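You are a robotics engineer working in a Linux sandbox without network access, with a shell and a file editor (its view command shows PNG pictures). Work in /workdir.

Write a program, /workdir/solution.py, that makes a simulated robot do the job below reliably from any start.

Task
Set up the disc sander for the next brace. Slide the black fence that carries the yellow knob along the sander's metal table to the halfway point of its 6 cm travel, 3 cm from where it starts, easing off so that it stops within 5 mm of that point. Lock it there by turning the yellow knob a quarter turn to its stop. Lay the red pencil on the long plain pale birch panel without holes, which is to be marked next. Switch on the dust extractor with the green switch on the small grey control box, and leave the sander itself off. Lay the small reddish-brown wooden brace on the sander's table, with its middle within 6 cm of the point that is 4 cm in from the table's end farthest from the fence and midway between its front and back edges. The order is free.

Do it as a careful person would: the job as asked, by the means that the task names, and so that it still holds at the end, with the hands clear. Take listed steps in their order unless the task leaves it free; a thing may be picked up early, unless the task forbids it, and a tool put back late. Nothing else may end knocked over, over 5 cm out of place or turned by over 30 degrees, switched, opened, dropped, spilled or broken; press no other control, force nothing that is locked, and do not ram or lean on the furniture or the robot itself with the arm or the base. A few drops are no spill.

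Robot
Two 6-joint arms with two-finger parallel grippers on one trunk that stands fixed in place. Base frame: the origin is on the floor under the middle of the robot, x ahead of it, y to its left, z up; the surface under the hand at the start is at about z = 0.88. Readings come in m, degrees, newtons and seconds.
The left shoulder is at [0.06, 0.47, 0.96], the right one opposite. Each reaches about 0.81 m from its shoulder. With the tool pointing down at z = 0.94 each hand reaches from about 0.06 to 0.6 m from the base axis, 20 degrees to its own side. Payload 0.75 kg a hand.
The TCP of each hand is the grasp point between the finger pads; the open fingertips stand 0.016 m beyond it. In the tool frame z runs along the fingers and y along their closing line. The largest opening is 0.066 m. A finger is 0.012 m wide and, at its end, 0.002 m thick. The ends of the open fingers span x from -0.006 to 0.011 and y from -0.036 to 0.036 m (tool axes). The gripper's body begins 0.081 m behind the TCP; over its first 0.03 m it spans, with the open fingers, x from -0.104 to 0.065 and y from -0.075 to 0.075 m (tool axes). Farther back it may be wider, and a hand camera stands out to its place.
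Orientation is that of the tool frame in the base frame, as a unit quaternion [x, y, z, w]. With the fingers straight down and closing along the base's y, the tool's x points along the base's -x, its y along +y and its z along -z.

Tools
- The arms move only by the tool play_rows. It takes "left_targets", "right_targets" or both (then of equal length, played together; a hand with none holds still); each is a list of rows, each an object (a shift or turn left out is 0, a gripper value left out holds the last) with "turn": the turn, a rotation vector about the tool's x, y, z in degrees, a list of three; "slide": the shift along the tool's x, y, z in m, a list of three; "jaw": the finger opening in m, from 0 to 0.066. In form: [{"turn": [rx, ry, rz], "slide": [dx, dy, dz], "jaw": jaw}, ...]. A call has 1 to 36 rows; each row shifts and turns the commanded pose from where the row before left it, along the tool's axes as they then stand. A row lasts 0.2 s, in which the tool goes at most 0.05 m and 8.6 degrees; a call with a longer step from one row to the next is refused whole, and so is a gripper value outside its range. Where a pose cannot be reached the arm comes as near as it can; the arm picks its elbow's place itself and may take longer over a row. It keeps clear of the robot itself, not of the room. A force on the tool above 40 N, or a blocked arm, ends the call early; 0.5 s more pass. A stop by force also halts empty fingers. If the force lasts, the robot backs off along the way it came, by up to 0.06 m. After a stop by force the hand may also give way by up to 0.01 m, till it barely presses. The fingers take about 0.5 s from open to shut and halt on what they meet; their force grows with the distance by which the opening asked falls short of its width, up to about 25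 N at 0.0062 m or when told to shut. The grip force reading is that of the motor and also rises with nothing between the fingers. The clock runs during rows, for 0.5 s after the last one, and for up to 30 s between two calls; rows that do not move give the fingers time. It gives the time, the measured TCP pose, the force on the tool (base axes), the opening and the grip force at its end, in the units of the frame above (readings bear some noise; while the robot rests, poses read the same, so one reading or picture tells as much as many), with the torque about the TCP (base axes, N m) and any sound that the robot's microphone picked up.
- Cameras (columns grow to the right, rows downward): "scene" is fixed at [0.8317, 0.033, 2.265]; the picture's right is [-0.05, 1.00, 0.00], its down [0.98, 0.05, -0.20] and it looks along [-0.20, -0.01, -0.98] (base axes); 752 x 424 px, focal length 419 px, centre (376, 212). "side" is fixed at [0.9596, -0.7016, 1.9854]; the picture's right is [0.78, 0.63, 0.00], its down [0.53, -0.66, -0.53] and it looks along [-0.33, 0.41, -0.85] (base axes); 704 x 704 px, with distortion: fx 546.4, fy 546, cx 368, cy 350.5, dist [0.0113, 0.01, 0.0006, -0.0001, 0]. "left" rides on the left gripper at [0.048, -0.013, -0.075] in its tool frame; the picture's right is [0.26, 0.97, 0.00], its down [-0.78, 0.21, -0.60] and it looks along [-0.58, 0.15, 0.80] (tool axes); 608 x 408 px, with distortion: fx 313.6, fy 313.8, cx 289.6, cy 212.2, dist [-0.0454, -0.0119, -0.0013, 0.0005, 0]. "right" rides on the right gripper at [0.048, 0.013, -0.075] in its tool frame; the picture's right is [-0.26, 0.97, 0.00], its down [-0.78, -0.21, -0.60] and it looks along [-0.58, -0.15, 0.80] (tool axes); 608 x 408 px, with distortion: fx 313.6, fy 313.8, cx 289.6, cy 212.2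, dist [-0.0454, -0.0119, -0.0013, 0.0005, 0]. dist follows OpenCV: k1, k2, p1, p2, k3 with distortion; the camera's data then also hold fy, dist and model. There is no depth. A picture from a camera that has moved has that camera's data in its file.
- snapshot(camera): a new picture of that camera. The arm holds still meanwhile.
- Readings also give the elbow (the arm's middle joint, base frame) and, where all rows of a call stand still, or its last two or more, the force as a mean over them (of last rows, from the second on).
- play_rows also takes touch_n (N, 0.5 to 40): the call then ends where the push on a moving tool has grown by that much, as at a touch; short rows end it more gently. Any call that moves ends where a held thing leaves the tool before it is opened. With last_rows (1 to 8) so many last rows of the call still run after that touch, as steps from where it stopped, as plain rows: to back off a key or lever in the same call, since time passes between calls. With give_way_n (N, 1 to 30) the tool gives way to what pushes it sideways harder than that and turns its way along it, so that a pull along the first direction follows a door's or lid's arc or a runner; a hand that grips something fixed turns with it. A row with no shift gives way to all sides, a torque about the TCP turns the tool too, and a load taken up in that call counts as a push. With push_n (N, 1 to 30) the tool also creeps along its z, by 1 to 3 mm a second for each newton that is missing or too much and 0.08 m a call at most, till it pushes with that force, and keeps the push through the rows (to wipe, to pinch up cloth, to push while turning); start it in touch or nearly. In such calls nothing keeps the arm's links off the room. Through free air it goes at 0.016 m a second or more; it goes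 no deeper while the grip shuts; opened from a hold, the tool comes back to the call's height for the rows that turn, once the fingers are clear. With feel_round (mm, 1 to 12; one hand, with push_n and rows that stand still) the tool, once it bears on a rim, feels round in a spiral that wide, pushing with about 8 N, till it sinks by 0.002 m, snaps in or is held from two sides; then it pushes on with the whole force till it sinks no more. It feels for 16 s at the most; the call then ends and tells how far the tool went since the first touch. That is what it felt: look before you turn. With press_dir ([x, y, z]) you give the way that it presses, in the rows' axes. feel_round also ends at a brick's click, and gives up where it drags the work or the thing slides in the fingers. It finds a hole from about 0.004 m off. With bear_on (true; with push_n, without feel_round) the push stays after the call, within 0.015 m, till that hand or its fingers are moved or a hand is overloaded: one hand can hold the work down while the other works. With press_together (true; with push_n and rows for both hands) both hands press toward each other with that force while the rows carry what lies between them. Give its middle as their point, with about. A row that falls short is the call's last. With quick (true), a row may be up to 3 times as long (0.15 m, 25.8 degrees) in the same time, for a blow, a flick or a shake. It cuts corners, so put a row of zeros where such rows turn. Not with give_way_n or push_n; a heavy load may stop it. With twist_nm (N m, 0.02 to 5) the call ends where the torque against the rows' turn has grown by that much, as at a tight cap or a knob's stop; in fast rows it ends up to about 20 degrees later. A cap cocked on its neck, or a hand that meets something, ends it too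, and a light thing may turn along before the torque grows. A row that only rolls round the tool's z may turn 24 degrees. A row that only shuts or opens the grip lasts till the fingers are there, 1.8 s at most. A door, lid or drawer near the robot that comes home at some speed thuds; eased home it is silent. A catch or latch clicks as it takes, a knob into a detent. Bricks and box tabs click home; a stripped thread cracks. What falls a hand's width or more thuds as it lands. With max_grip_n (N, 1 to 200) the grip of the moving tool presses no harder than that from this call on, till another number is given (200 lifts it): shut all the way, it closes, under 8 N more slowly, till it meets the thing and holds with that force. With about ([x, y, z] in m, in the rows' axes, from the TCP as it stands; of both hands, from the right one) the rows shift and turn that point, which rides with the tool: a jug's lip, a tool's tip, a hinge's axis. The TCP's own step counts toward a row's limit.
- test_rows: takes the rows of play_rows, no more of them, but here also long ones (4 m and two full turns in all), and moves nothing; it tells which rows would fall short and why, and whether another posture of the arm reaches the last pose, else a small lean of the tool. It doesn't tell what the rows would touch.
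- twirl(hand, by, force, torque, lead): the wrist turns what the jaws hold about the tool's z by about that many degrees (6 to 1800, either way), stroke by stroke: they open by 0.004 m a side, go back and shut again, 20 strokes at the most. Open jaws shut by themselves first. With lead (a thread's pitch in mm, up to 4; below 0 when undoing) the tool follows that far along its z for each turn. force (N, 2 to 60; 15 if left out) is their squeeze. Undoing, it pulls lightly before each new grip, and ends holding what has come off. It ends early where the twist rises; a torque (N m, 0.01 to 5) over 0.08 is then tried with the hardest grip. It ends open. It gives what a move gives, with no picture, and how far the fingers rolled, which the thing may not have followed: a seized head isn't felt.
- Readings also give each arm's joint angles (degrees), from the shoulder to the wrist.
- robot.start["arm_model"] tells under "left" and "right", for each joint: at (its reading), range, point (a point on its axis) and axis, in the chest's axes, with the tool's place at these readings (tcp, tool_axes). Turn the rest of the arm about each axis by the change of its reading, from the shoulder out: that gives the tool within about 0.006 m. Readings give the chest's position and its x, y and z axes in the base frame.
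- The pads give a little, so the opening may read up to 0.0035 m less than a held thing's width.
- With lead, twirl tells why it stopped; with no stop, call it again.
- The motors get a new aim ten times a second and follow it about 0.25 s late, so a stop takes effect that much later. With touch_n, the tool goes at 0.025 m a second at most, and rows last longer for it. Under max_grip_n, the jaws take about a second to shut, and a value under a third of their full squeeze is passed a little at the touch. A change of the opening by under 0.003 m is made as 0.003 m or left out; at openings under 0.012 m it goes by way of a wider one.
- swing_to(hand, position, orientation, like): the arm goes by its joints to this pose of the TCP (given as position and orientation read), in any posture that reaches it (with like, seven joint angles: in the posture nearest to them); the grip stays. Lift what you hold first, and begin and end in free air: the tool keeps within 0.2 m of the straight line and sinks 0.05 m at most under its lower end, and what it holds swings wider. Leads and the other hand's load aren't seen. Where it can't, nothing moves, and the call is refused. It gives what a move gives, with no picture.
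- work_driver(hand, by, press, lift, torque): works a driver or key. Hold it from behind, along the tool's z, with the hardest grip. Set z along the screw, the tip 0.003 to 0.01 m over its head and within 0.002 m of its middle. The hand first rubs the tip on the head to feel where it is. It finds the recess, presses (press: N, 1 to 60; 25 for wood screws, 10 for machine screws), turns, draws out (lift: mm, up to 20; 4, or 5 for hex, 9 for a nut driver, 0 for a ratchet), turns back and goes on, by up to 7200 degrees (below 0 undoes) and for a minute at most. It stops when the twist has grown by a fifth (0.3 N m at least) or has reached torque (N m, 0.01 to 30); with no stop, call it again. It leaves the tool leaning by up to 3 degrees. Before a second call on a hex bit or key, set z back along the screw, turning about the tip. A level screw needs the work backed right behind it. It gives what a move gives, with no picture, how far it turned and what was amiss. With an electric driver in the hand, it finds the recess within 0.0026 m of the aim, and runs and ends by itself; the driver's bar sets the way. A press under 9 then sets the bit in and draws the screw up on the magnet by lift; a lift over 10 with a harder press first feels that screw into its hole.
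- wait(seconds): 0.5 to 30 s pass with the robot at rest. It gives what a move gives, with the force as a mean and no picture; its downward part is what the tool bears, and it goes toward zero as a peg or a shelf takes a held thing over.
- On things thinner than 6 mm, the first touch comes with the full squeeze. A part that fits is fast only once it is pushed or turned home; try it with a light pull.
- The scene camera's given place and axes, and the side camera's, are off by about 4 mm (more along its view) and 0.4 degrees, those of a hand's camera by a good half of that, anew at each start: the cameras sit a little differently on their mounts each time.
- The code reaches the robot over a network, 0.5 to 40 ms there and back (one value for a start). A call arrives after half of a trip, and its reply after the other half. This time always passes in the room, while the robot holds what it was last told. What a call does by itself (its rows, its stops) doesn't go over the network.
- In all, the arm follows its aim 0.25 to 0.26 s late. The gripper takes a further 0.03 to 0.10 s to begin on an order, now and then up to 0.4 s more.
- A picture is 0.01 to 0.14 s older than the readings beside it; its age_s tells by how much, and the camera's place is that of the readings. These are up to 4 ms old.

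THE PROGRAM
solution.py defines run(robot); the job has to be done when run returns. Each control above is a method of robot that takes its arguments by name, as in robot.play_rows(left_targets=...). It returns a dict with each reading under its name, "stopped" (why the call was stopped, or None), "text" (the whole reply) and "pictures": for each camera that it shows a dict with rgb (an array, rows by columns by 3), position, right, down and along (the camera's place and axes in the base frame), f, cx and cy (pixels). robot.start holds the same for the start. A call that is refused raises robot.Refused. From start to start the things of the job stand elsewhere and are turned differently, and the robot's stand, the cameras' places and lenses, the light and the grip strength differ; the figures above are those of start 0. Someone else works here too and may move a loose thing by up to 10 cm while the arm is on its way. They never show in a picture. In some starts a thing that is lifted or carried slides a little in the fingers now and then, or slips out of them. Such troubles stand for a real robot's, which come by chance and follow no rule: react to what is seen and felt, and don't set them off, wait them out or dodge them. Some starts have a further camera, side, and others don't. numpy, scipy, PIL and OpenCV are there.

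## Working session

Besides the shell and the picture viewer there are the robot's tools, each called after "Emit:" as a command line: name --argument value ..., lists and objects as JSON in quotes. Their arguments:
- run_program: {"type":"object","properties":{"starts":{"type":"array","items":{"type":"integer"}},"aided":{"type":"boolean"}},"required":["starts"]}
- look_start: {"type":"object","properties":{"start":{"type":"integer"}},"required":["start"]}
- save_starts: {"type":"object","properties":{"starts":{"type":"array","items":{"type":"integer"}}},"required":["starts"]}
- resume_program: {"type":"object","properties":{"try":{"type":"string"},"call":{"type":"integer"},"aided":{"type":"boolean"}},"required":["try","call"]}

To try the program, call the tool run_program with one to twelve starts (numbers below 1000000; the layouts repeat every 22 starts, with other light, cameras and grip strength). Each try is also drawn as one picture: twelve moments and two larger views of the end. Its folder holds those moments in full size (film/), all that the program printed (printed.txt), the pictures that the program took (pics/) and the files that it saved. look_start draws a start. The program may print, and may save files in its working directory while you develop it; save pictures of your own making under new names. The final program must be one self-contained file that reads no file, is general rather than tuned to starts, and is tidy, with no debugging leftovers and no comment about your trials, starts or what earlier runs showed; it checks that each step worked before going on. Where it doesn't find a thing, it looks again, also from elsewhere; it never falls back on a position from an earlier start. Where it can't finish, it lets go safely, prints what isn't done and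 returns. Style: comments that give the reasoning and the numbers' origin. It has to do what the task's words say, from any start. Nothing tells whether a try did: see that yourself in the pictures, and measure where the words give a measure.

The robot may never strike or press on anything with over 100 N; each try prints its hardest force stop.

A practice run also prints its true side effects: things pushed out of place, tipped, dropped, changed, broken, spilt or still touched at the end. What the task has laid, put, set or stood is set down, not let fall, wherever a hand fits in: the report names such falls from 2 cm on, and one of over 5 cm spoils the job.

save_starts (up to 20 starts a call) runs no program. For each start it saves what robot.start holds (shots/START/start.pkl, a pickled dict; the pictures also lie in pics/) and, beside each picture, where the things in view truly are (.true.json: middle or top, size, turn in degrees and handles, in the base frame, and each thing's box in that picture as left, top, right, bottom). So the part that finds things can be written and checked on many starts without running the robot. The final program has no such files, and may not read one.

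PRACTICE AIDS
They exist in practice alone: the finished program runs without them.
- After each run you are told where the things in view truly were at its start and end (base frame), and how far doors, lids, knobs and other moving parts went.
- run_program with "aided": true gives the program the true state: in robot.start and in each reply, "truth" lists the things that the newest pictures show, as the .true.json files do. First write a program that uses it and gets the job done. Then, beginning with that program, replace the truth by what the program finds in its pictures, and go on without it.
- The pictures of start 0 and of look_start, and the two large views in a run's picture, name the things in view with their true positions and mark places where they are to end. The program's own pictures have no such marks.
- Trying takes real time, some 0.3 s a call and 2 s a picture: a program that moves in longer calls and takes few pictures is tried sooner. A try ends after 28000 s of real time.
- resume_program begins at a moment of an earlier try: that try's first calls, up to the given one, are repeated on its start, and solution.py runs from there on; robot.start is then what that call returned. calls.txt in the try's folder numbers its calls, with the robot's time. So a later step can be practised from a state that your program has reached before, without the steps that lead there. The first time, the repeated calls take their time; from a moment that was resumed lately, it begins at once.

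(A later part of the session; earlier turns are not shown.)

```bash
cd /workdir/dev; cat src/p3.py src/p4.py
```

```text
# -------------------------------------------------------------------------------- things
# A thing's state is x, y, z and yaw of its frame, then the positions of its moving parts.
# It is found by the colours at a few probes, and measured by its edges.

class Thing:
    grain = 0.003           # step of the search, about a pixel of the scene camera
    yaws = np.arange(-90, 90, 4.0)
    solids = ()             # boxes that the hand must keep clear of
    marks = np.zeros((1, 3))
    loose = False

    def first_state(self):
        """Its state and the state's deviation before it has been seen."""
        return (0, 0, BENCH + self.above_bench, 0), (1, 1, 0.001, 90)

    def key_points(self, state):
        """What a picture of it should show."""
        return apply(self.frame(state), self.body.corners())

    def frame(self, state):
        return level(*state[self.name][:4])

    def height(self, state):
        return state[self.name][2]

    def frames(self, state):
        """The pose of each part."""
        return [self.frame(state)]

    def settings(self, state):
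        """Other positions that its moving parts may be in, each with its deviation."""
        return []

    def blinds(self):
        """Boxes (part, box) that hide edges of the other parts."""
        return []


class Pencil(Thing):
    """Its frame lies in the middle of the red paint, which is 137 mm long and 7.5 mm thick."""
    name, above_bench, tint, surround, sure = 'pencil', 0.004, -GREEN, 0.012, 0.1
    body = Box((0, 0, 0), (0.0685, 0.00375, 0.00375))
    solids = (Box((0, 0, 0), (0.093, 0.004, 0.004)),)
    marks = lattice((-0.06, 0.06), [0], [0])
    loose = True
    # It is so thin that the fingertips go down to the bench, and lean little.
    opening, tip_height, tilts, grip_places = 0.028, 0.0, (0, 10, -10, 20, -20, 35), (0, -0.015, 0.015, -0.03, 0.03)

    def probes(self, state):
        along = np.r_[spread(0.066, 15), -0.105, -0.075, 0.075, 0.105]
        return [lattice(along, [side], [0]) for side in (0, -0.011, 0.011)]

    def score(self, middle, left, right):
        # A line that is redder than both its sides, and that ends where the paint does.
        # Redness is taken as lack of green, which also holds where the gloss shines white.
        ridge = middle @ self.tint - np.fmax(left @ self.tint, right @ self.tint)
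        unlike = vote(np.abs((left - right) @ DARK), 1.5)
        return (vote(ridge[:, :15], 0.15) + 0.3 * vote(ridge[:, :15], 1) - unlike
                - 0.3 * vote(np.maximum(ridge[:, 15:], 0), 0.3))

    def edges(self, eyes, state):
        sides = self.body.edges(eyes[0], 0.004, RED, self.body.half[1])
        ends = [edge((x, -0.0015, 0.002), (x, 0.0015, 0.002), 0.001, (x, 0, 0), RED) for x in (-0.0685, 0.0685)]
        return [np.vstack([sides, *ends])]


class Brace(Thing):
    name, above_bench, tint, surround, sure = 'brace', 0.015, BROWN, 0.04, 0.5
    grain = 0.004
    body = Box((0, 0, 0), (0.06, 0.015, 0.015))
    solids = (body,)
    marks = lattice((-0.05, 0.05), [0], [0])
    loose = True
    # The sander's table is reached only with a leaning hand, so the brace is taken with that lean.
    opening, tip_height, tilts, grip_places = 0.052, 0.008, range(0, 46, 5), (0, -0.015, 0.015)

    def probes(self, state):
        along = spread(0.052, 7)
        return [lattice(along, (-0.008, 0.008), [0.015]), lattice(along, [-0.033], [0]), lattice(along, [0.033], [0]),
                lattice([-0.076], spread(0.008, 3), [0]), lattice([0.076], spread(0.008, 3), [0])]

    def score(self, top, *around):
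        # Evenly reddish-brown, unlike what lies on each of its four sides.
        inside = average(top @ BROWN)[:, None]
        redness = average(top @ RED)[:, None]       # all that tells it from something black
        outside = [vote(np.maximum(inside - side @ BROWN, 3 * (redness - side @ RED)), 0.4) for side in around]
        border = average(np.concatenate(around, 1) @ RED)[:, None]
        uneven = average(np.abs(top @ BROWN - inside))
        unlike = vote(np.abs((around[0] - around[1]) @ DARK), 2)
        return (np.mean(outside, 0) * np.isfinite(top[..., 0]).mean(1) - uneven - unlike
                + 0.5 * (vote(top @ RED - border, 0.12) - 1))

    def edges(self, eyes, state):
        # Up on the sander it is seen against black, grey and brown; on the bench, against pale wood.
        return [self.body.edges(eyes[0], 0.004, ANY_COLOUR if self.height(state) > ALOFT else BROWN)]


class Panel(Thing):
    """The birch panel's near end: 196 mm wide, 9 mm thick. Its frame is on the top, 60 mm in."""
    name, above_bench, tint, surround, sure = 'panel', 0.009, -YELLOW, 0.125, 0.3
    grain = 0.006
    yaws = np.arange(-60, 61, 4.0)              # it runs away from the robot
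    body = Box((0, 0, -0.0045), (0.06, 0.098, 0.0045))
    marks = lattice([-0.06], (-0.09, 0.09), [0])

    def probes(self, state):
        across, along = spread(0.085, 7), spread(0.048, 5)
        return [lattice((-0.03, 0, 0.03, 0.05), across, [0]),
                lattice([-0.051], across, [0]), lattice([-0.072], across, [-0.009]),
                lattice(along, [0.089], [0]), lattice(along, [0.110], [-0.009]),
                lattice(along, [-0.089], [0]), lattice(along, [-0.110], [-0.009])]

    def score(self, top, *borders):
        # Plain and less yellow than the bench beyond its end and both sides, yet no darker.
        pale = [vote((outer - inner) @ YELLOW, 0.1) for inner, outer in zip(borders[::2], borders[1::2])]
        top = np.concatenate([top, *borders[::2]], 1)
        uneven = average(norm(top - average(top)[:, None], axis=2))
        darker = average(top @ DARK) - average(np.concatenate(borders[1::2], 1) @ DARK)
        return 0.7 * np.mean(pale, 0) + 0.3 * np.min(pale, 0) - uneven - np.maximum(darker - 0.2, 0)

    def edges(self, eyes, state):
        corner = np.array([-0.06, 0.098, 0])
        rows = [edge(corner * (1, -1, 1), corner, 0.006, (-1, 0, 0), -YELLOW - 0.5 * DARK)]
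        rows += [edge((-0.06, y, 0), (0.07, y, 0), 0.006, (0, y, 0), -YELLOW - 0.5 * DARK) for y in (-0.098, 0.098)]
        return [np.vstack(rows)]


class ControlBox(Thing):
    """Its frame is the lever's pivot, on the top. The lever tips 22 degrees either way."""
    name, above_bench, tint, surround, sure = 'control box', 0.06, GREEN, 0.03, 0.5
    yaws = np.arange(-44, 45, 4.0)              # it faces the robot
    OFF, ON = 22, -22                           # OFF leans away from the front
    case = Box((0, 0, -0.03), (0.040, 0.055, 0.030))
    lever = Box((0, 0, 0.021), (0.004, 0.004, 0.0135))
    solids = (case,)

    def first_state(self):
        mean, sigma = super().first_state()
        return (*mean, self.OFF), (*sigma, 3)

    def key_points(self, state):
        base, lever = self.frames(state)
        return np.vstack([apply(base, self.case.corners()[1::2]), apply(lever, self.lever.corners())])

    def frames(self, state):
        base = self.frame(state)
        return [base, base @ pose(turn=(0, state[self.name][4], 0))]

    def probes(self, state):
        lever = apply(pose(turn=(0, state[self.name][4], 0)), lattice([0], [0], (0.018, 0.024, 0.03)))
        rim = np.vstack([lattice((-1, 1), spread(0.7, 4), [0]), lattice(spread(0.7, 4), (-1, 1), [0])])
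        return [lever, rim * (0.031, 0.046, 0), rim * (0.049, 0.064, 0)]

    def score(self, lever, top, around):
        green = lever @ GREEN - average(top @ GREEN)[:, None]
        plain = average(norm(top - average(top)[:, None], axis=2))
        return vote(green, 0.15) + 0.3 * vote(green, 1) + 0.5 * vote(norm(top - around, axis=2), 0.3) - plain - 0.4

    def edges(self, eyes, state):
        rim = self.case.edges(eyes[0], 0.006)
        sides = self.lever.edges(eyes[1], 0.002, GREEN, 0.004)
        sides[:, :3] += sides[:, 6:9] * 0.08 * (sides[:, 2:3] - 0.021)      # it widens toward its head
        return [rim[rim[:, 2] > -0.001], sides]

    def settings(self, state):
        return [([lean], [6]) for lean in (self.OFF, self.ON)]

    def blinds(self):
        return [(1, self.lever)]


class Sander(Thing):
    """Its frame is the knob's wing at the fence's start: x toward the disc, y to the left.

    The state goes on with the fence's travel (along -y) and the knob's turn (clockwise).
    """
    name, above_bench, tint, surround, sure = 'sander', 0.22, YELLOW, 0.02, 0.5
    yaws = np.arange(-44, 45, 3.0)              # its table faces the robot
    table = Box((0.0105, -0.0797, -0.043), (0.0503, 0.100, 0.005))
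    fence = Box((0.0151, 0, -0.0267), (0.0347, 0.0058, 0.0105))
    wing = Box((0, 0, 0), (0.015, 0.004, 0.0068))
    disc = Box((0.065, -0.079, 0.005), (0.001, 0.078, 0.043))
    housing = Box((0.09, -0.079, -0.03), (0.03, 0.087, 0.087))
    solids = (table, housing,
              Box((0.17, -0.079, -0.01), (0.09, 0.07, 0.07)),           # motor
              Box((0.135, -0.079, 0.075), (0.03, 0.025, 0.03)),         # its own switch
              Box((0.12, -0.079, -0.185), (0.175, 0.137, 0.035)),       # boards and foot
              Box((0.14, -0.075, -0.1), (0.15, 0.115, 0.055)))          # stand and dust pipe

    def first_state(self):
        # The fence's travel is counted from where it is found, so it starts at nought for sure.
        mean, sigma = super().first_state()
        return (*mean, 0, 0), (*sigma, 0.0002, 2)

    def key_points(self, state):
        base, fence, knob = self.frames(state)
        return np.vstack([apply(base, self.table.corners()[1::2]), apply(fence, self.fence.corners()[1::2]),
                          apply(knob, self.wing.corners())])

    def frames(self, state):
        base, (travel, turn) = self.frame(state), state[self.name][4:]
        fence = base @ pose((0, -travel, 0))
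        return [base, fence, fence @ pose(turn=(0, 0, -turn))]

    def probes(self, state):
        travel, turn = state[self.name][4:]
        knob = apply(level(0, -travel, 0, -turn), lattice(spread(0.009, 3), [0], [0.003]))
        arc = np.radians(spread(60, 7))
        housing = np.c_[np.full(7, 0.085), -0.079 + 0.083 * np.sin(arc), -0.03 + 0.083 * np.cos(arc)]
        motor = lattice((0.18, 0.22), (-0.119, -0.079, -0.039), [0.025])
        table = lattice((-0.03, -0.01), (-0.17, -0.13, -0.09), [-0.038])
        return [knob, np.vstack([housing, motor]), table]

    def score(self, knob, body, table):
        grey = average(table)[:, None]
        return (vote((knob - grey) @ YELLOW, 0.4) + 0.3 * vote((knob - grey) @ YELLOW, 2)
                + vote((body - grey) @ TEAL, 0.2) - 1)

    def edges(self, eyes, state):
        top = self.table.centre + (0, 0, 0.005)
        rows = [edge(top + (x, -0.1, 0), top + (x, 0.1, 0), 0.008) for x in (-0.0503, -0.0353, -0.0183, -0.0033)]
        rows += [edge(top + (-0.0503, y, 0), top + (0.0503, y, 0), 0.004) for y in (-0.1, 0.1)]
        disc = top + (0.0542, 0, 0.008)
        if eyes[0][0] < disc[0]:
            rim = [np.array([0, np.sin(a), np.cos(a)]) for a in np.radians(spread(85, 41))]
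            rows += [edge(disc + 0.075 * a, disc + 0.075 * b, 1, a, 2 * RED) for a, b in zip(rim, rim[1:])]
        return [np.vstack(rows), self.fence.edges(eyes[1], 0.003, DARK, 0.0015),
                self.wing.edges(eyes[2], 0.0015, YELLOW, 0.0024)]

    def settings(self, state):
        return [((state[self.name][4], turn), (0.008, 12)) for turn in (0, 30, 60, 90)]

    def blinds(self):
        return [(1, self.fence), (2, self.wing)]


class Held(Thing):
    """A thing in the fingers. Its state is how far it has slid between them, and tipped."""
    name = 'held'

    def __init__(self, view, thing, grip):
        self.view, self.edges, self.grip = view, thing.edges, grip

    def frames(self, state):
        *slide, tip = state[self.name]
        return [self.view.tool(state) @ pose(slide) @ inv(self.grip) @ pose(turn=(0, tip, 0))]


class Fingers(Thing):
    """The wide open fingers' outline. It tells how the hand's camera sits on its mount."""

    def __init__(self, view):
        self.name, self.view = None, view

    def frames(self, state):
        return [self.view.tool(state)]

    def edges(self, eyes, state):
        rows = []
        for side in (-1, 1):
            outline = np.array([(15.2, 47.9, -15.5), (10, 32.2, 14.5), (-1.3, 33, 14.5), (-6.4, 33, -15.5)])
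            outline *= (0.001, 0.001 * side, 0.001)
            for a, b, out in zip(outline, outline[1:], ((1, 0, 0), (0, -side, 1), (-1, -side, 0))):
                rows.append(edge(a + 0.1 * (b - a), b - 0.1 * (b - a), norm(b - a) / 20, out, DARK))
        return [np.vstack(rows)]


# ------------------------------------------------------------------------- what is known

class Belief:
    """Kalman filter over named blocks of numbers: the things' states and the arms' errors."""

    def __init__(self):
        self.mean, self.cov, self.slots = np.zeros(0), np.zeros((0, 0)), {}
        self.random = np.random.default_rng(0)
        self.reset('play', np.zeros(6), np.ones(6))

    def __getitem__(self, name):
        return self.mean[self.slots[name]]

    def __contains__(self, name):
        return name in self.slots

    def reset(self, name, mean, sigma, first=0):
        """Set a block's numbers from the first one on, and forget what was known about them."""
        if name not in self.slots:
            self.slots[name] = len(self.mean) + np.arange(len(mean))
            self.mean, self.cov = np.pad(self.mean, (0, len(mean))), np.pad(self.cov, (0, len(mean)))
        i = self.slots[name][first:first + len(mean)]
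        self.mean[i] = mean
        self.cov[i] = self.cov[:, i] = 0
        self.cov[i, i] = np.square(sigma)

    def loosen(self, name, sigma):
        i = self.slots[name]
        self.cov[i, i] += np.square(sigma)

    def copy(self):
        other = copy.copy(self)
        other.mean, other.cov, other.slots = self.mean.copy(), self.cov.copy(), self.slots.copy()
        return other


class Fit:
    """The most likely state after one picture of a hand, given the belief before it.

    The unknowns u are whitened: the state is mean + root @ u, with u standard normal.
    """
    NOISE = 2.0     # pixels; more than an edge's own noise, as errors along one edge go together

    def __init__(self, belief, view, thing, mask, found=None):
        belief = belief.copy()
        self.belief, self.view, self.thing, self.mask = belief, view, thing, mask
        # No two pictures fit one model of the arm exactly, so each gets a little play of its own.
        belief.reset('play', np.zeros(6), [0.0004] * 3 + [0.15] * 3)
        self.names = [name for name in (view.arm.name, 'play', thing.name) if name]
        self.slots = np.concatenate([belief.slots[name] for name in self.names])
        self.root = np.linalg.cholesky(belief.cov[np.ix_(self.slots, self.slots)])
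        self.u, self.cov = np.zeros(len(self.slots)), np.eye(len(self.slots))
        self.support = np.zeros(len(thing.frames(belief)))
        if found is not None:
            self.start_at(found)
        for _ in range(2):
            if not self.sweep():
                return
        for width in (3, 2, 1.5, 1.2):
            self.refine(width)

    def state(self, u):
        values = self.belief.mean.copy()
        values[self.slots] += self.root @ u
        return {name: values[self.belief.slots[name]] for name in self.names}

    def parts(self, u):
        """The pose of each part in the camera's frame."""
        state = self.state(u)
        to_camera = inv(self.view.camera(state))
        return [to_camera @ frame for frame in self.thing.frames(state)]

    def project(self, points, u):
        return np.vstack([self.view.pixels(apply(T, p)) for T, p in zip(self.parts(u), points)])

    def slopes(self, points):
        """How the points' pixels move with each unknown."""
        pixels = self.project(points, self.u)
        steps = 0.001 * np.eye(len(self.u))
        return pixels, np.stack([self.project(points, self.u + step) - pixels for step in steps], -1) / 0.001

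    def start_at(self, found):
        """Move the thing's marks to where the search saw them, which is good to about 3 mm."""
        seen = apply(inv(self.view.camera(self.belief)) @ found, self.thing.marks)
        noise = 0.003 * self.view.focal[0] / seen[:, 2].mean()
        for _ in range(3):
            pixels, J = self.slopes([self.thing.marks])
            J, miss = J.reshape(-1, len(self.u)) / noise, (self.view.pixels(seen) - pixels).ravel() / noise
            self.cov = inv(np.eye(len(self.u)) + J.T @ J)
            self.u = self.cov @ J.T @ (miss + J @ self.u)

    def measure(self, reach=None):
        """For each edge point in view: its part, its slopes across the edge, the contrast there."""
        parts = self.parts(self.u)
        groups = self.thing.edges([inv(T)[:3, 3] for T in parts], self.belief)
        rows, part = np.vstack(groups), np.repeat(np.arange(len(groups)), [len(g) for g in groups])
        pixels, J = self.slopes([g[:, :3] for g in groups])
        along = unit(self.project([g[:, :3] + 1e-4 * g[:, 3:6] for g in groups], self.u) - pixels)
        outward = self.project([g[:, :3] + 1e-4 * g[:, 6:9] for g in groups], self.u) - pixels
        normals = along[:, ::-1] * (1, -1)
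        normals *= np.where((normals * outward).sum(1) < 0, -1, 1)[:, None]
        seen = sample(self.mask, pixels) > 0.99
        points = np.vstack([apply(T, g[:, :3]) for T, g in zip(parts, groups)])
        for k, box in self.thing.blinds():
            back = inv(parts[k])
            seen &= (part == k) | ~box.hides(back[:3, 3], apply(back, points))
        if seen.sum() < 10:
            return None
        J = np.einsum('nd,ndu->nu', normals, J)[seen]
        if reach is None:
            reach = int(np.clip(4 * np.sqrt(np.einsum('nu,uv,nv->n', J, self.cov, J).max()), 8, 70))
        self.pixels = pixels[seen]
        return (part[seen], J,
                *self.view.edge_strength(self.mask, pixels[seen], normals[seen], rows[seen, 9:], reach))

    def sweep(self):
        """Find the best of the many ways to match the edges, by sampling ever more narrowly."""
        measured = self.measure()
        if measured is None:
            return False
        _, J, steps, strength = measured
        strength = strength / (strength + 0.12)
        root = np.linalg.cholesky(self.cov)
        basis = root @ np.linalg.svd(J @ root, full_matrices=False)[2][:8].T    # all that shows
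        mean, cov = np.zeros(basis.shape[1]), 1.5 * np.eye(basis.shape[1])
        rows = np.arange(len(J))
        for _ in range(8):
            tries = self.belief.random.multivariate_normal(mean, cov, 1500)
            shift = tries @ (J @ basis).T
            blurred = gaussian_filter1d(strength, max(1.0, 0.4 * shift.std(0).mean()), axis=1)
            index = np.clip(np.rint(2 * (shift - steps[0])).astype(int), 0, len(steps) - 1)
            score = blurred[rows, index].sum(1) - 0.25 * ((self.u + tries @ basis.T) ** 2).sum(1)
            best = tries[np.argsort(-score)[:60]]
            mean, cov = best.mean(0), 0.8 * np.cov(best.T) + 0.2 * cov
        self.u = self.u + basis @ mean
        self.cov = 0.25 * self.cov
        return True

    def refine(self, width):
        """One Gauss-Newton step toward the edges within about this many pixels."""
        measured = self.measure(8)
        if measured is None:
            self.support[:] = 0
            return
        part, J, steps, strength = measured
        places, sure = edge_peaks(steps, strength)
        votes = sure ** 2 * np.exp(-0.5 * (places / width) ** 2)
        total = votes.sum(1)
        miss, self.hits = (votes * places).sum(1) / (total + 1e-9), total / (total + 0.05)
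        weight = self.hits / self.NOISE ** 2
        self.cov = inv(np.eye(len(self.u)) + J.T @ (J * weight[:, None]))
        self.u = self.cov @ J.T @ (weight * (miss + J @ self.u))
        # The share of each part's edges that the picture shows; a few points alone don't count.
        self.support = np.array([self.hits[part == k].sum() / max((part == k).sum(), 15)
                                 for k in range(len(self.support))])

    def quality(self):
        """Edges that are really there count for a fit, an unlikely state against it."""
        return 0.5 * (self.support.mean() + self.support.min()) - 0.003 * self.u @ self.u

    def update(self, belief):
        gain = self.belief.cov[:, self.slots] @ inv(self.root).T
        belief.mean = self.belief.mean + gain @ self.u
        belief.cov = self.belief.cov - gain @ (np.eye(len(self.u)) - self.cov) @ gain.T
        belief.reset('play', np.zeros(6), np.ones(6))
```

```bash
cd /workdir/dev; cat src/p5.py
```

```text
# ---------------------------------------------------------------------------------- arms

JOINTS = [0, 1, 3, 4, 5, 6]     # the third of the seven readings belongs to no joint


def finger_corners(gap, side, margin=0.0):
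    """A finger is a wedge: thin at its tip, 42 mm thick at its root 65 mm behind the TCP."""
    tip = lattice((-0.002 - margin, 0.011 + margin), (-margin, 0.003 + margin), [TIP + margin])
    root = lattice((-0.015 - margin, 0.026 + margin), (-margin, 0.042 + margin), [-0.065])
    return (np.vstack([tip, root]) + (0, gap / 2, 0)) * (1, side, 1)


class HandView(View):
    """A picture of a hand's camera, whose true pose depends on the arm's errors."""

    def __init__(self, picture, arm, gap):
        super().__init__(picture)
        self.arm = arm
        tool = self.given_pose @ inv(arm.mount)
        self.joints = arm.chain.solve(tool, arm.chain.guess(tool))
        to_camera = inv(self.camera(arm.belief)) @ self.tool(arm.belief)
        self.clear = self.without(*[apply(to_camera, finger_corners(gap, side, 0.001)) for side in (-1, 1)])

    def tool(self, state):
        play = state['play']
        return self.arm.true_pose(self.joints, state) @ pose(play[:3], play[3:])

    def camera(self, state):
        error = state[self.arm.name]
        return self.tool(state) @ self.arm.mount @ pose(error[9:12], error[12:15])


class Chain:
    """An arm's kinematics, from the robot's own model."""

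    def __init__(self, start, name):
        model = start['arm_model'][name]
        chest = pose(start['chest position'], turn_of(np.array(start['chest axes']).T))
        self.rest, self.range = np.array(model['at'])[JOINTS], np.array(model['range'])[JOINTS]
        self.axes = unit(np.array(model['axis'])[JOINTS]) @ chest[:3, :3].T
        self.points = apply(chest, np.array(model['point'])[JOINTS])
        self.tool = chest @ pose(model['tcp'], turn_of(np.array(model['tool_axes']).T))
        self.shoulder, elbow, wrist = self.points[[1, 2, 4]]
        self.span = norm(elbow - self.shoulder) + norm(wrist - elbow)
        self.wrist = apply(inv(self.tool), wrist)       # in the tool's frame

    def links(self, joints):
        """How far each link is from where it rests."""
        T, links = np.eye(4), []
        for axis, point, angle in zip(self.axes, self.points, joints - self.rest):
            step = pose(turn=axis * angle)
            step[:3, 3] = point - step[:3, :3] @ point
            T = T @ step
            links.append(T)
        return np.array(links)

    def pose(self, joints):
        return self.links(joints)[-1] @ self.tool

    def pose_and_slopes(self, joints):
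        """The tool's pose, and its shift and turn for each radian of each joint."""
        links = self.links(joints)
        T = links[-1] @ self.tool
        axes = np.einsum('jab,jb->ja', links[:, :3, :3], self.axes)
        points = np.einsum('jab,jb->ja', links[:, :3, :3], self.points) + links[:, :3, 3]
        return T, np.hstack([np.cross(axes, T[:3, 3] - points), axes]).T

    def guess(self, target):
        """The resting posture, with the waist and the roll turned toward a pose."""
        joints = self.rest.copy()
        x, y, _ = apply(target, self.wrist) - self.shoulder
        joints[0] = np.degrees(np.arctan2(y, x)) * self.axes[0, 2]
        R = inv(self.pose(joints)) @ target
        roll = np.degrees(np.arctan2(R[1, 0] - R[0, 1], R[0, 0] + R[1, 1]))
        joints[5] += roll * (self.axes[5] @ self.tool[:3, 2])
        return joints

    def solve(self, target, joints):
        """The joints for a pose, by Newton steps from the given ones; None if there are none."""
        joints = np.array(joints, float)
        for _ in range(40):
            T, J = self.pose_and_slopes(joints)
            miss = pose_miss(target, T)
            if np.abs(miss).max() < 1e-6:
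                return joints
            step = np.linalg.solve(J.T @ J + 1e-6 * np.eye(6), J.T @ miss)
            joints += np.degrees(step) * min(1, 0.4 / np.abs(step).max())
        return None


class Arm:
    # Its errors: six joint offsets, a shift of the whole arm, and the camera's shift and turn
    # on its mount. Their sizes follow the description: some millimetres, 2 to 6 degrees in all.
    ERRORS = np.r_[1.5, 1.5, 1.5, 3, 2.5, 2.5, [0.007] * 3, [0.003] * 3, [0.3] * 3]

    def __init__(self, robot, name, belief):
        self.robot, self.name, self.belief = robot, name, belief
        self.chain, self.reply = Chain(robot.start, name), robot.start
        self.mount = inv(self.read_pose()) @ View(robot.start['pictures'][name]).given_pose
        self.command = self.home = self.joints()
        self.anchored = True        # whether the command kept here is surely the robot's own
        self.way = np.ones(6)       # which way each joint last turned
        self.calibrate_mount()

    def calibrate_mount(self):
        """Begin with no knowledge of the errors but what the first picture of the fingers gives."""
        self.belief.reset(self.name, np.zeros(15), self.ERRORS)
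        view = HandView(self.robot.start['pictures'][self.name], self, WIDE_OPEN)
        fit = max((Fit(self.belief, view, Fingers(view), np.ones_like(view.clear)) for _ in range(3)), key=Fit.quality)
        if fit.quality() > 0.5:
            fit.update(self.belief)
        self.lens = HandView(self.robot.start['pictures'][self.name], self, WIDE_OPEN)
        self.open_view = cv2.GaussianBlur(self.lens.clear, (0, 0), 12, borderType=cv2.BORDER_CONSTANT)

    def reading(self, what):
        return self.reply[f'{self.name}_{what}']

    def gap(self):
        return self.reading('finger_gap')

    def read_pose(self):
        return pose(self.reading('position'), Rotation.from_quat(self.reading('orientation')).as_rotvec(degrees=True))

    def joints(self):
        """The pose is read more finely than the joints' angles, so they are taken from it."""
        coarse = np.array(self.reading('joint angles'))[JOINTS]
        fine = self.chain.solve(self.read_pose(), coarse)
        return coarse if fine is None else fine

    def true_pose(self, joints, state):
        error = state[self.name]
        return moved(self.chain.pose(joints + error[:6]), error[6:9])

    def tool(self):
        return self.true_pose(self.joints(), self.belief)

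    def reach(self, target, near=None, spare=0.01):
        """The joints that truly put the tool there; None unless that leaves some reach to spare."""
        chain, error = self.chain, self.belief[self.name]
        target = moved(target, -error[6:9])
        if norm(apply(target, chain.wrist) - chain.shoulder) > chain.span - spare:
            return None
        joints = chain.solve(target, chain.guess(target) if near is None else near + error[:6])
        if joints is None:
            return None
        joints -= error[:6]
        margin = min(2 + 300 * spare, 6)
        inside = (joints > chain.range[:, 0] + margin) & (joints < chain.range[:, 1] - margin)
        # With a nearly straight wrist the forearm would spin round for the least move.
        return joints if inside.all() and joints[4] > 15 else None

    def sight(self, tool, points):
        """From 0 to 1, how well the camera would see these points from a pose, jaws wide open."""
        pixels = self.lens.pixels(apply(inv(tool @ self.mount @ pose(self.belief[self.name][9:12])), points))
        return sample(self.open_view, pixels).mean()

    def snapshot(self):
        return HandView(self.robot.snapshot(camera=self.name)['pictures'][self.name], self, self.gap())

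    def trail(self, joints, way):
        """How far a joint stays behind its command, through friction, when turning this way.

        Measured on free moves, and taken a little short so as never to overshoot. Lifting,
        the shoulder trails by far the most, in proportion to the lever of the arm's weight.
        """
        trail = np.array([0.12, 0.2, 0.24, 0.28, 0.32, 0.24]) * way
        if way[1] < 0:
            trail[1] = -6.5 * norm((self.chain.pose(joints)[:3, 3] - self.chain.shoulder)[:2]) ** 2
        return trail

    def send(self, commands, jaw=None):
        """Play joint commands as rows, cut to a row's limits of 0.05 m and 8.6 degrees."""
        rows, last = [], self.chain.pose(self.command)
        for target in map(self.chain.pose, commands):
            step = inv(last) @ target
            count = int(max(norm(step[:3, 3]) / 0.045, norm(turn_of(step)) / 8)) + 1
            for left in range(count, 0, -1):
                step = inv(last) @ between(last, target, 1 / left)
                rows.append({'slide': step[:3, 3].tolist(), 'turn': turn_of(step).tolist()})
                last = last @ step
        if jaw is not None:
            rows[0]['jaw'] = float(jaw)
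        for row in range(0, len(rows), 36):
            self.reply = self.robot.play_rows(**{f'{self.name}_targets': rows[row:row + 36]})
            # After a stop the robot goes on from where the arm is; after falling short, from about there.
            if self.reply['stopped'] or 'out of reach' in self.reply['text']:
                self.command, self.anchored = self.joints(), bool(self.reply['stopped'])
                if self.reply['stopped'] or len(rows) > 1:
                    raise Failed(f"the {self.name} arm was stopped: {self.reply['stopped'] or 'out of reach'}")
                return
        self.command = commands[-1]

    def anchor(self, joints):
        """Rows only add to the robot's commanded pose, which can't be read. This sets it outright."""
        T = self.chain.pose(joints)
        self.reply = self.robot.swing_to(hand=self.name, position=T[:3, 3].tolist(), like=np.insert(joints, 2, 0).tolist(),
                                         orientation=Rotation.from_matrix(T[:3, :3]).as_quat().tolist())
        self.command, self.anchored = self.joints() if self.reply['stopped'] else joints, True

    def follow(self, path, jaw=None):
        """Go through these joint angles, one to a row, leading each joint by what it trails."""
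        commands, last = [], self.joints()
        # The errors change with the posture, so the farther the arm goes the less they are known.
        distance = norm((self.chain.pose(path[-1]) - self.chain.pose(last))[:3, 3])
        self.belief.loosen(self.name, np.sqrt(distance) * np.r_[[0.3] * 6, [0.002] * 3, [0] * 6])
        for joints in path:
            turning = np.abs(joints - last) > 0.05
            self.way = np.where(turning, np.sign(joints - last), self.way)
            last = np.where(turning, joints, last)
            commands.append(joints + self.trail(joints, self.way))
        self.send(commands, jaw)

    def settle(self, target, within, tries=4):
        """Nudge the tool until it is this near the target.

        To turn the shoulder back, its command would have to cross 2 degrees of friction,
        which it doesn't do finely. So the other joints make up for it then.
        """
        weights = np.r_[1, 1, 1, [0.1] * 3]     # a degree of turn counts like 2 mm
        for _ in range(tries):
            joints, miss = self.joints(), pose_miss(target, self.tool())
            if norm(miss[:3]) < within:
                return
            J = self.chain.pose_and_slopes(joints)[1] * weights[:, None]
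            for _ in range(2):
                step = np.degrees(np.linalg.solve(J.T @ J + 2e-3 * np.eye(6), J.T @ (weights * miss)))
                if step[1] * self.way[1] >= 0:
                    break
                J[:, 1] = 0
            way = np.where(np.abs(step) > 0.05, np.sign(step), self.way)
            step = np.clip(step, -1, 1) + 0.5 * (self.trail(joints, way) - self.trail(joints, self.way))
            self.way = way
            self.send([self.command + step / 2, self.command + step])

    def line(self, target, step):
        """Joint angles along the straight way to a pose, easing in and out."""
        start, joints, path = self.tool(), self.joints(), []
        count = int(max(norm((target - start)[:3, 3]), 0.003 * norm(turn_of(inv(start) @ target))) / step) + 2
        for share in eased(count):
            joints = self.reach(between(start, target, share), joints, spare=0.001)
            if joints is None:
                raise Failed(f'the {self.name} arm cannot go straight there')
            path.append(joints)
        return path

    def move(self, target, step=0.012, jaw=None, within=None):
        """Move straight, by about `step` a row; with within, go on until the tool is that near."""
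        self.follow(self.line(target, step), jaw)
        if within:
            self.settle(target, within)
            if norm((target - self.tool())[:3, 3]) > within + 0.006:
                raise Failed(f'the {self.name} hand does not get to its place')

    def swing(self, goal, step=0.03, jaw=None):
        """Turn all joints evenly to the goal."""
        now = self.joints()
        length = norm((self.chain.pose(goal) - self.chain.pose(now))[:3, 3])
        count = int(max(length, 0.005 * np.abs(goal - now).max()) / step) + 2
        self.follow([now + share * (goal - now) for share in eased(count)], jaw)
        if not self.anchored or np.abs(self.joints() - goal).max() > 3:     # friction leaves half of that
            self.anchor(goal)

    def nudge(self, shift):
        """Add a small shift of the tool to the command, at about 5 mm a second."""
        step = np.degrees(np.linalg.solve(self.chain.pose_and_slopes(self.joints())[1], np.r_[shift, 0, 0, 0]))
        self.send([self.command + share * step for share in eased(int(norm(shift) / 0.001) + 2)])

    def draw(self, shift):
        """Add a shift to the command with the shoulder still; the tool tips about its y instead.

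        Near full reach the shoulder's friction alone reads as 25 N, of the 40 N that stop the arm.
        """
        start, joints, commands = self.joints(), self.joints(), []
        for share in np.diff(eased(8), prepend=0):
            T, J = self.chain.pose_and_slopes(joints)
            J = np.vstack([J[:3], T[:3, [0, 2]].T @ J[3:]]) * (1, 0, 1, 1, 1, 1)
            joints += np.degrees(np.linalg.lstsq(J, np.r_[share * shift, 0, 0], rcond=None)[0])
            commands.append(self.command + joints - start)
        self.send(commands)

    def roll(self, angle):
        """Turn the last joint alone, at about 20 degrees a second."""
        self.send([self.command + (0, 0, 0, 0, 0, share * angle) for share in eased(int(abs(angle) / 4) + 2)])

    def grip(self, width):
        self.send([self.command], width)
        return self.gap()


def eased(count):
    """Shares of the way, in count steps that start and end slowly."""
    share = np.arange(1, count + 1) / count
    return share - 0.8 * np.sin(2 * np.pi * share) / (2 * np.pi)
```

```bash
cd /workdir/dev; cat src/p6.py
```

```text
# --------------------------------------------------------------------------- the workshop

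# Points on the gripper's body (its extent is the description's) and on the wrist behind it.
BODY = np.vstack([lattice(np.linspace(-0.104, 0.065, 8), spread(0.075, 7), (-0.081, -0.125)),
                  lattice((-0.035, 0.035), (-0.035, 0.035), (-0.16, -0.2, -0.24))])


def finger_points(gap):
    corners = np.stack([finger_corners(gap, side).reshape(2, 4, 3) for side in (-1, 1)], 1)
    return np.vstack([(corners[0] + share * (corners[1] - corners[0])).reshape(-1, 3)
                      for share in np.linspace(0, 1, 6)])


class Workshop:
    """The arms, what is known about the things, and the means to look and to get about."""
    CLUTTER_TOP = BENCH + 0.11      # a single picture gives no heights; taken as a hand high
    CELL = 0.005

    def __init__(self, robot):
        self.robot, self.belief = robot, Belief()
        self.arms = [Arm(robot, name, self.belief) for name in ('left', 'right')]
        self.sander, self.box, self.panel = Sander(), ControlBox(), Panel()
        self.brace, self.pencil = Brace(), Pencil()
        self.things = (self.sander, self.box, self.panel, self.brace, self.pencil)
        # The part of the bench that lies before the robot and within its reach.
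        self.middle, self.extent = np.array([0.52, 0.0]), np.array([0.3, 0.75])
        for thing in self.things:
            self.belief.reset(thing.name, *thing.first_state())
        self.located, self.dropped = set(), set()
        self.clutter = None

    def frame(self, thing):
        return thing.frame(self.belief)

    def height_under(self, place):
        """The top of what a loose thing would lie on here: the panel, or else the bench."""
        if self.panel in self.located:
            x, y, _ = apply(inv(self.frame(self.panel)), [*place, 0])
            if -0.06 < x < 0.54 and abs(y) < 0.098:
                return self.panel.height(self.belief)
        return BENCH

    def put(self, belief, thing, x, y, yaw, floor=None):
        """Note a thing as found by its colours: to about 12 mm and 8 degrees."""
        if floor is None:
            floor = self.height_under((x, y)) if thing.loose else BENCH
        belief.reset(thing.name, (x, y, floor + thing.above_bench, yaw), (0.012, 0.012, 0.001, 8))

    def mask_for(self, view, thing, height):
        """The pixels in which to look for a thing at this height.

        The sander's table hides what is lower, and its disc is as brown as the brace.
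        """
        if thing is self.sander or self.sander not in self.located:
            return view.clear
        to_camera = inv(view.camera(self.belief)) @ self.frame(self.sander)
        boxes = [self.sander.disc] if height > ALOFT else self.sander.solids[:3]
        return view.without(*[apply(to_camera, box.corners()) for box in boxes])

    # ----- looking

    def overview(self, things, picture=None):
        """Look for things in the scene camera's picture, and note what else stands on the bench."""
        view = View(picture or self.robot.snapshot(camera='scene')['pictures']['scene'])
        for thing in things:
            self.located.discard(thing)
            regions, finds = [(BENCH, self.middle, self.extent)], []
            if thing in self.dropped and self.sander in self.located:
                x, y, z = apply(self.frame(self.sander), self.sander.table.centre + (0, 0, self.sander.table.half[2]))
                regions.append((z, np.array([x, y]), self.sander.table.half[:2]))
            for floor, middle, extent in regions:
                self.put(self.belief, thing, *middle, 0, floor)
                finds.append((*search(view, self.belief, thing, self.mask_for(view, thing, floor), middle, extent, thing.yaws), floor))
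            score, *place, floor = max(finds)
            self.put(self.belief, thing, *place, floor if floor > ALOFT else None)
            if score > thing.sure:
                self.located.add(thing)
        self.map_clutter(view)

    def map_clutter(self, view):
        """How far each spot of the bench is from anything unknown: what is darker and less yellow."""
        to_camera = inv(view.given_pose)
        xs, ys = (middle + np.arange(-extent, extent, self.CELL) for middle, extent in zip(self.middle, self.extent))
        cells = lattice(xs, ys, [BENCH])
        known = [apply(self.frame(thing), Box(box.centre, box.half + 0.012).corners())
                 for thing in self.located for box in thing.solids]
        known += [apply(arm.tool(), np.vstack([BODY, finger_points(WIDE_OPEN)])) for arm in self.arms]
        pixels = view.pixels(apply(to_camera, cells))
        seen = sample(view.without(*[apply(to_camera, corners) for corners in known]), pixels) > 0.99
        colours = sample(view.log, pixels)
        bench = np.median(colours[seen & (colours @ DARK < np.percentile(colours[seen] @ DARK, 30))], 0)
        clutter = seen & ((colours - bench) @ (DARK + 4 * RED - 2 * YELLOW) > 0.85)     # shadows stay under 0.7
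        clutter = cv2.morphologyEx(clutter.reshape(len(xs), -1).astype(np.uint8), cv2.MORPH_OPEN, np.ones((3, 3)))
        clutter[:3] = 0         # the bench's own front edge
        self.clutter = self.CELL * cv2.distanceTransform(1 - clutter, cv2.DIST_L2, 5)

    def look(self, arm, thing, reach=0.08, view=None):
        """Measure the thing in a picture of this hand. A loose one may have been moved by `reach`."""
        view, belief = view or arm.snapshot(), self.belief
        x, y, z, yaw = belief[thing.name][:4]
        mask = self.mask_for(view, thing, z)
        _, *place = search(view, belief, thing, mask, np.array([x, y]), reach, thing.yaws)
        place[2] = yaw + wrap(place[2] - yaw, 180)
        found = level(place[0], place[1], z, place[2])
        best = max((Fit(belief, view, thing, mask, start) for start in (None, found, found)), key=Fit.quality)
        # Other guesses: it lies elsewhere, or its parts stand otherwise. They must fit clearly better.
        guesses, anew = [], belief.copy()
        if thing.loose or thing not in self.located:
            self.put(anew, thing, *place, z - thing.above_bench if z > ALOFT else None)
            guesses.append((anew, found))
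        for mean, sigma in thing.settings(belief) if best.quality() < 0.7 else ():
            guesses.append((anew.copy(), None))
            guesses[-1][0].reset(thing.name, mean, sigma, first=4)
        fits = [Fit(guess, view, thing, mask, start) for guess, start in guesses]
        best = max([best, *fits], key=lambda fit: fit.quality() - 0.06 * (fit in fits))
        if best.quality() < 0.6:        # true matches reach 0.7 to 0.9, chance ones about 0.5
            return False
        best.update(belief)
        self.located.add(thing)
        return True

    def viewpoints(self, arm, thing, near, backs):
        """Joint angles from which the thing shows, best first; all are close to the pose `near`."""
        points, options = thing.key_points(self.belief), []
        for back, shift, tip, side in itertools.product(backs, (0, 0.03, 0.06), (0, -15, 15, -30), (0, -0.03, 0.03)):
            tool = near @ pose(turn=(0, tip, 0)) @ pose((shift, side, -back))
            cost = 3 * (1 - arm.sight(tool, points)) + 2 * (shift + abs(side) + abs(back - backs[0])) + abs(tip) / 150
            options.append((cost, tool))
        found = 0
        for _, tool in sorted(options, key=lambda option: option[0]):
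            joints = arm.reach(tool, spare=0.02)
            if joints is not None and self.room(tool, WIDE_OPEN) > 0.02:
                yield joints
                found += 1
                if found > 20:
                    return

    def inspect(self, arm, thing, near, backs=(0.08, 0.11, 0.14), reach=0.08):
        """Go and measure the thing; where one picture doesn't do, try from two other places."""
        for joints in itertools.islice(self.viewpoints(arm, thing, near, backs), 0, None, 8):
            self.travel(arm, joints, WIDE_OPEN)
            if self.look(arm, thing, reach):
                return True
        return False

    def measure(self, arm, thing, near, backs, reach=0.08):
        if not self.inspect(arm, thing, near, backs, reach):
            self.located.discard(thing)
            raise Failed(f'the {thing.name} does not show where it should be')

    def sweep(self, thing):
        """Last resort: each hand looks down on the bench from several places."""
        for arm in sorted(self.arms, key=lambda arm: norm(arm.chain.shoulder[:2] - self.belief[thing.name][:2])):
            inward = -np.sign(arm.chain.shoulder[1])
            for heading, radius in itertools.product((30, 0, 60), (0.25, 0.38)):
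                way = level(*arm.chain.shoulder[:2], 0, inward * heading)
                tool = way @ tool_pose((radius, 0, BENCH + 0.28), 0, 0)
                joints = arm.reach(tool)
                if joints is None or self.room(tool, WIDE_OPEN) < 0.02:
                    continue
                self.travel(arm, joints, WIDE_OPEN)
                self.located.discard(thing)
                self.put(self.belief, thing, *apply(way, (radius + 0.1, 0, 0))[:2], 0, BENCH)
                if self.look(arm, thing, 0.3):
                    return
            self.park(arm)
        self.located.discard(thing)
        raise Failed(f'the {thing.name} is nowhere to be seen')

    def find(self, thing):
        """Make sure that there is a place to go to: from the scene camera, or else from the hands'."""
        if thing not in self.located:
            for arm in self.arms:
                self.park(arm)
            self.overview([thing])
        if thing not in self.located:
            self.sweep(thing)

    # ----- getting about

    def room(self, tool, gap, but=None, load=None):
        """The least distance from the hand to anything. `but` is the thing the fingers are after."""
        fingers, body = apply(tool, finger_points(gap)), apply(tool, BODY)
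        if load is not None:
            body = np.vstack([body, apply(tool, load)])
        points = np.vstack([fingers, body])
        least = (points if but is None else body)[:, 2].min() - BENCH
        for thing in self.located:
            frames = thing.frames(self.belief)
            for part, box in [(0, box) for box in thing.solids] + thing.blinds():
                least = min(least, box.distance(apply(inv(frames[part]), body if thing is but else points)).min())
        cells = (points[:, :2] - self.middle + self.extent) / self.CELL
        cells = np.clip(np.rint(cells).astype(int), 0, np.array(self.clutter.shape) - 1)
        beside, above = self.clutter[cells[:, 0], cells[:, 1]], points[:, 2] - self.CLUTTER_TOP
        return min(least, np.where(beside > 0, np.hypot(beside, np.maximum(above, 0)), above).min())

    def travel(self, arm, goal, jaw=None, load=None):
        """Go to these joint angles: directly where that is clear, else by way of higher places."""
        start, gap = arm.joints(), max(arm.gap(), jaw or 0)

        def room_at(joints):
            return self.room(arm.true_pose(joints, self.belief), gap, load=load)

        def raised(joints, rise):
            # Up, and in toward the shoulder as far as the reach demands.
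            tool = arm.true_pose(joints, self.belief)
            inward = unit((arm.chain.shoulder - tool[:3, 3]) * (1, 1, 0))
            options = (arm.reach(moved(tool, back * inward + (0, 0, rise)), joints) for back in np.arange(0, 0.2, 0.02))
            return next((joints for joints in options if joints is not None), None)

        def tucked(joints):
            return np.r_[joints[0], arm.home[1:5], joints[5]]

        # An end of the way may itself be close to something; the way need be no better than that.
        wanted = min(0.03, 0.8 * room_at(start), 0.8 * room_at(goal))
        outs, ins = ([None] + [raised(end, rise) for rise in (0.05, 0.12, 0.19)] + [tucked(end)] for end in (start, goal))
        ways = [[joints for joints in (start, a, b, goal) if joints is not None] for a in outs for b in ins]

        def effort(stops):
            # Short and low ways first: what slips from the fingers should not fall far.
            places = np.array([arm.chain.pose(joints)[:3, 3] for joints in stops])
            return norm(np.diff(places, axis=0), axis=1).sum() + places[:, 2].max() + 0.03 * len(stops)

        best = (-np.inf, None)
        for stops in sorted(ways, key=effort):
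            least = min(room_at(a + share * (b - a)) for a, b in zip(stops, stops[1:]) for share in np.linspace(0, 1, 12))
            if least > best[0]:
                best = (least, stops)
            if least >= wanted:
                break
        for joints in best[1][1:]:
            arm.swing(joints, 0.03 if load is None else 0.02, jaw)

    def park(self, arm):
        if np.abs(arm.joints() - arm.home).max() > 5:
            self.travel(arm, arm.home, WIDE_OPEN)

    def let_go(self, arm, width):
        """Open just enough, and draw the fingers back along themselves."""
        arm.grip(max(width, arm.gap()))
        arm.move(arm.tool() @ pose((0, 0, -0.04)))

    def clear_hands(self):
        """Bring both hands home from wherever a step ended. Friction alone can stop a move, so try again."""
        for arm in self.arms:
            for _ in range(4):
                try:
                    if self.room(arm.tool(), arm.gap()) < 0.015:
                        self.let_go(arm, min(max(arm.gap() + 0.008, 0.024), WIDE_OPEN))
                except (Failed, self.robot.Refused) as trouble:
                    print(trouble)
                try:
                    self.park(arm)
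                    arm.anchor(arm.home)
                    break
                except (Failed, self.robot.Refused) as trouble:
                    print(trouble)
```

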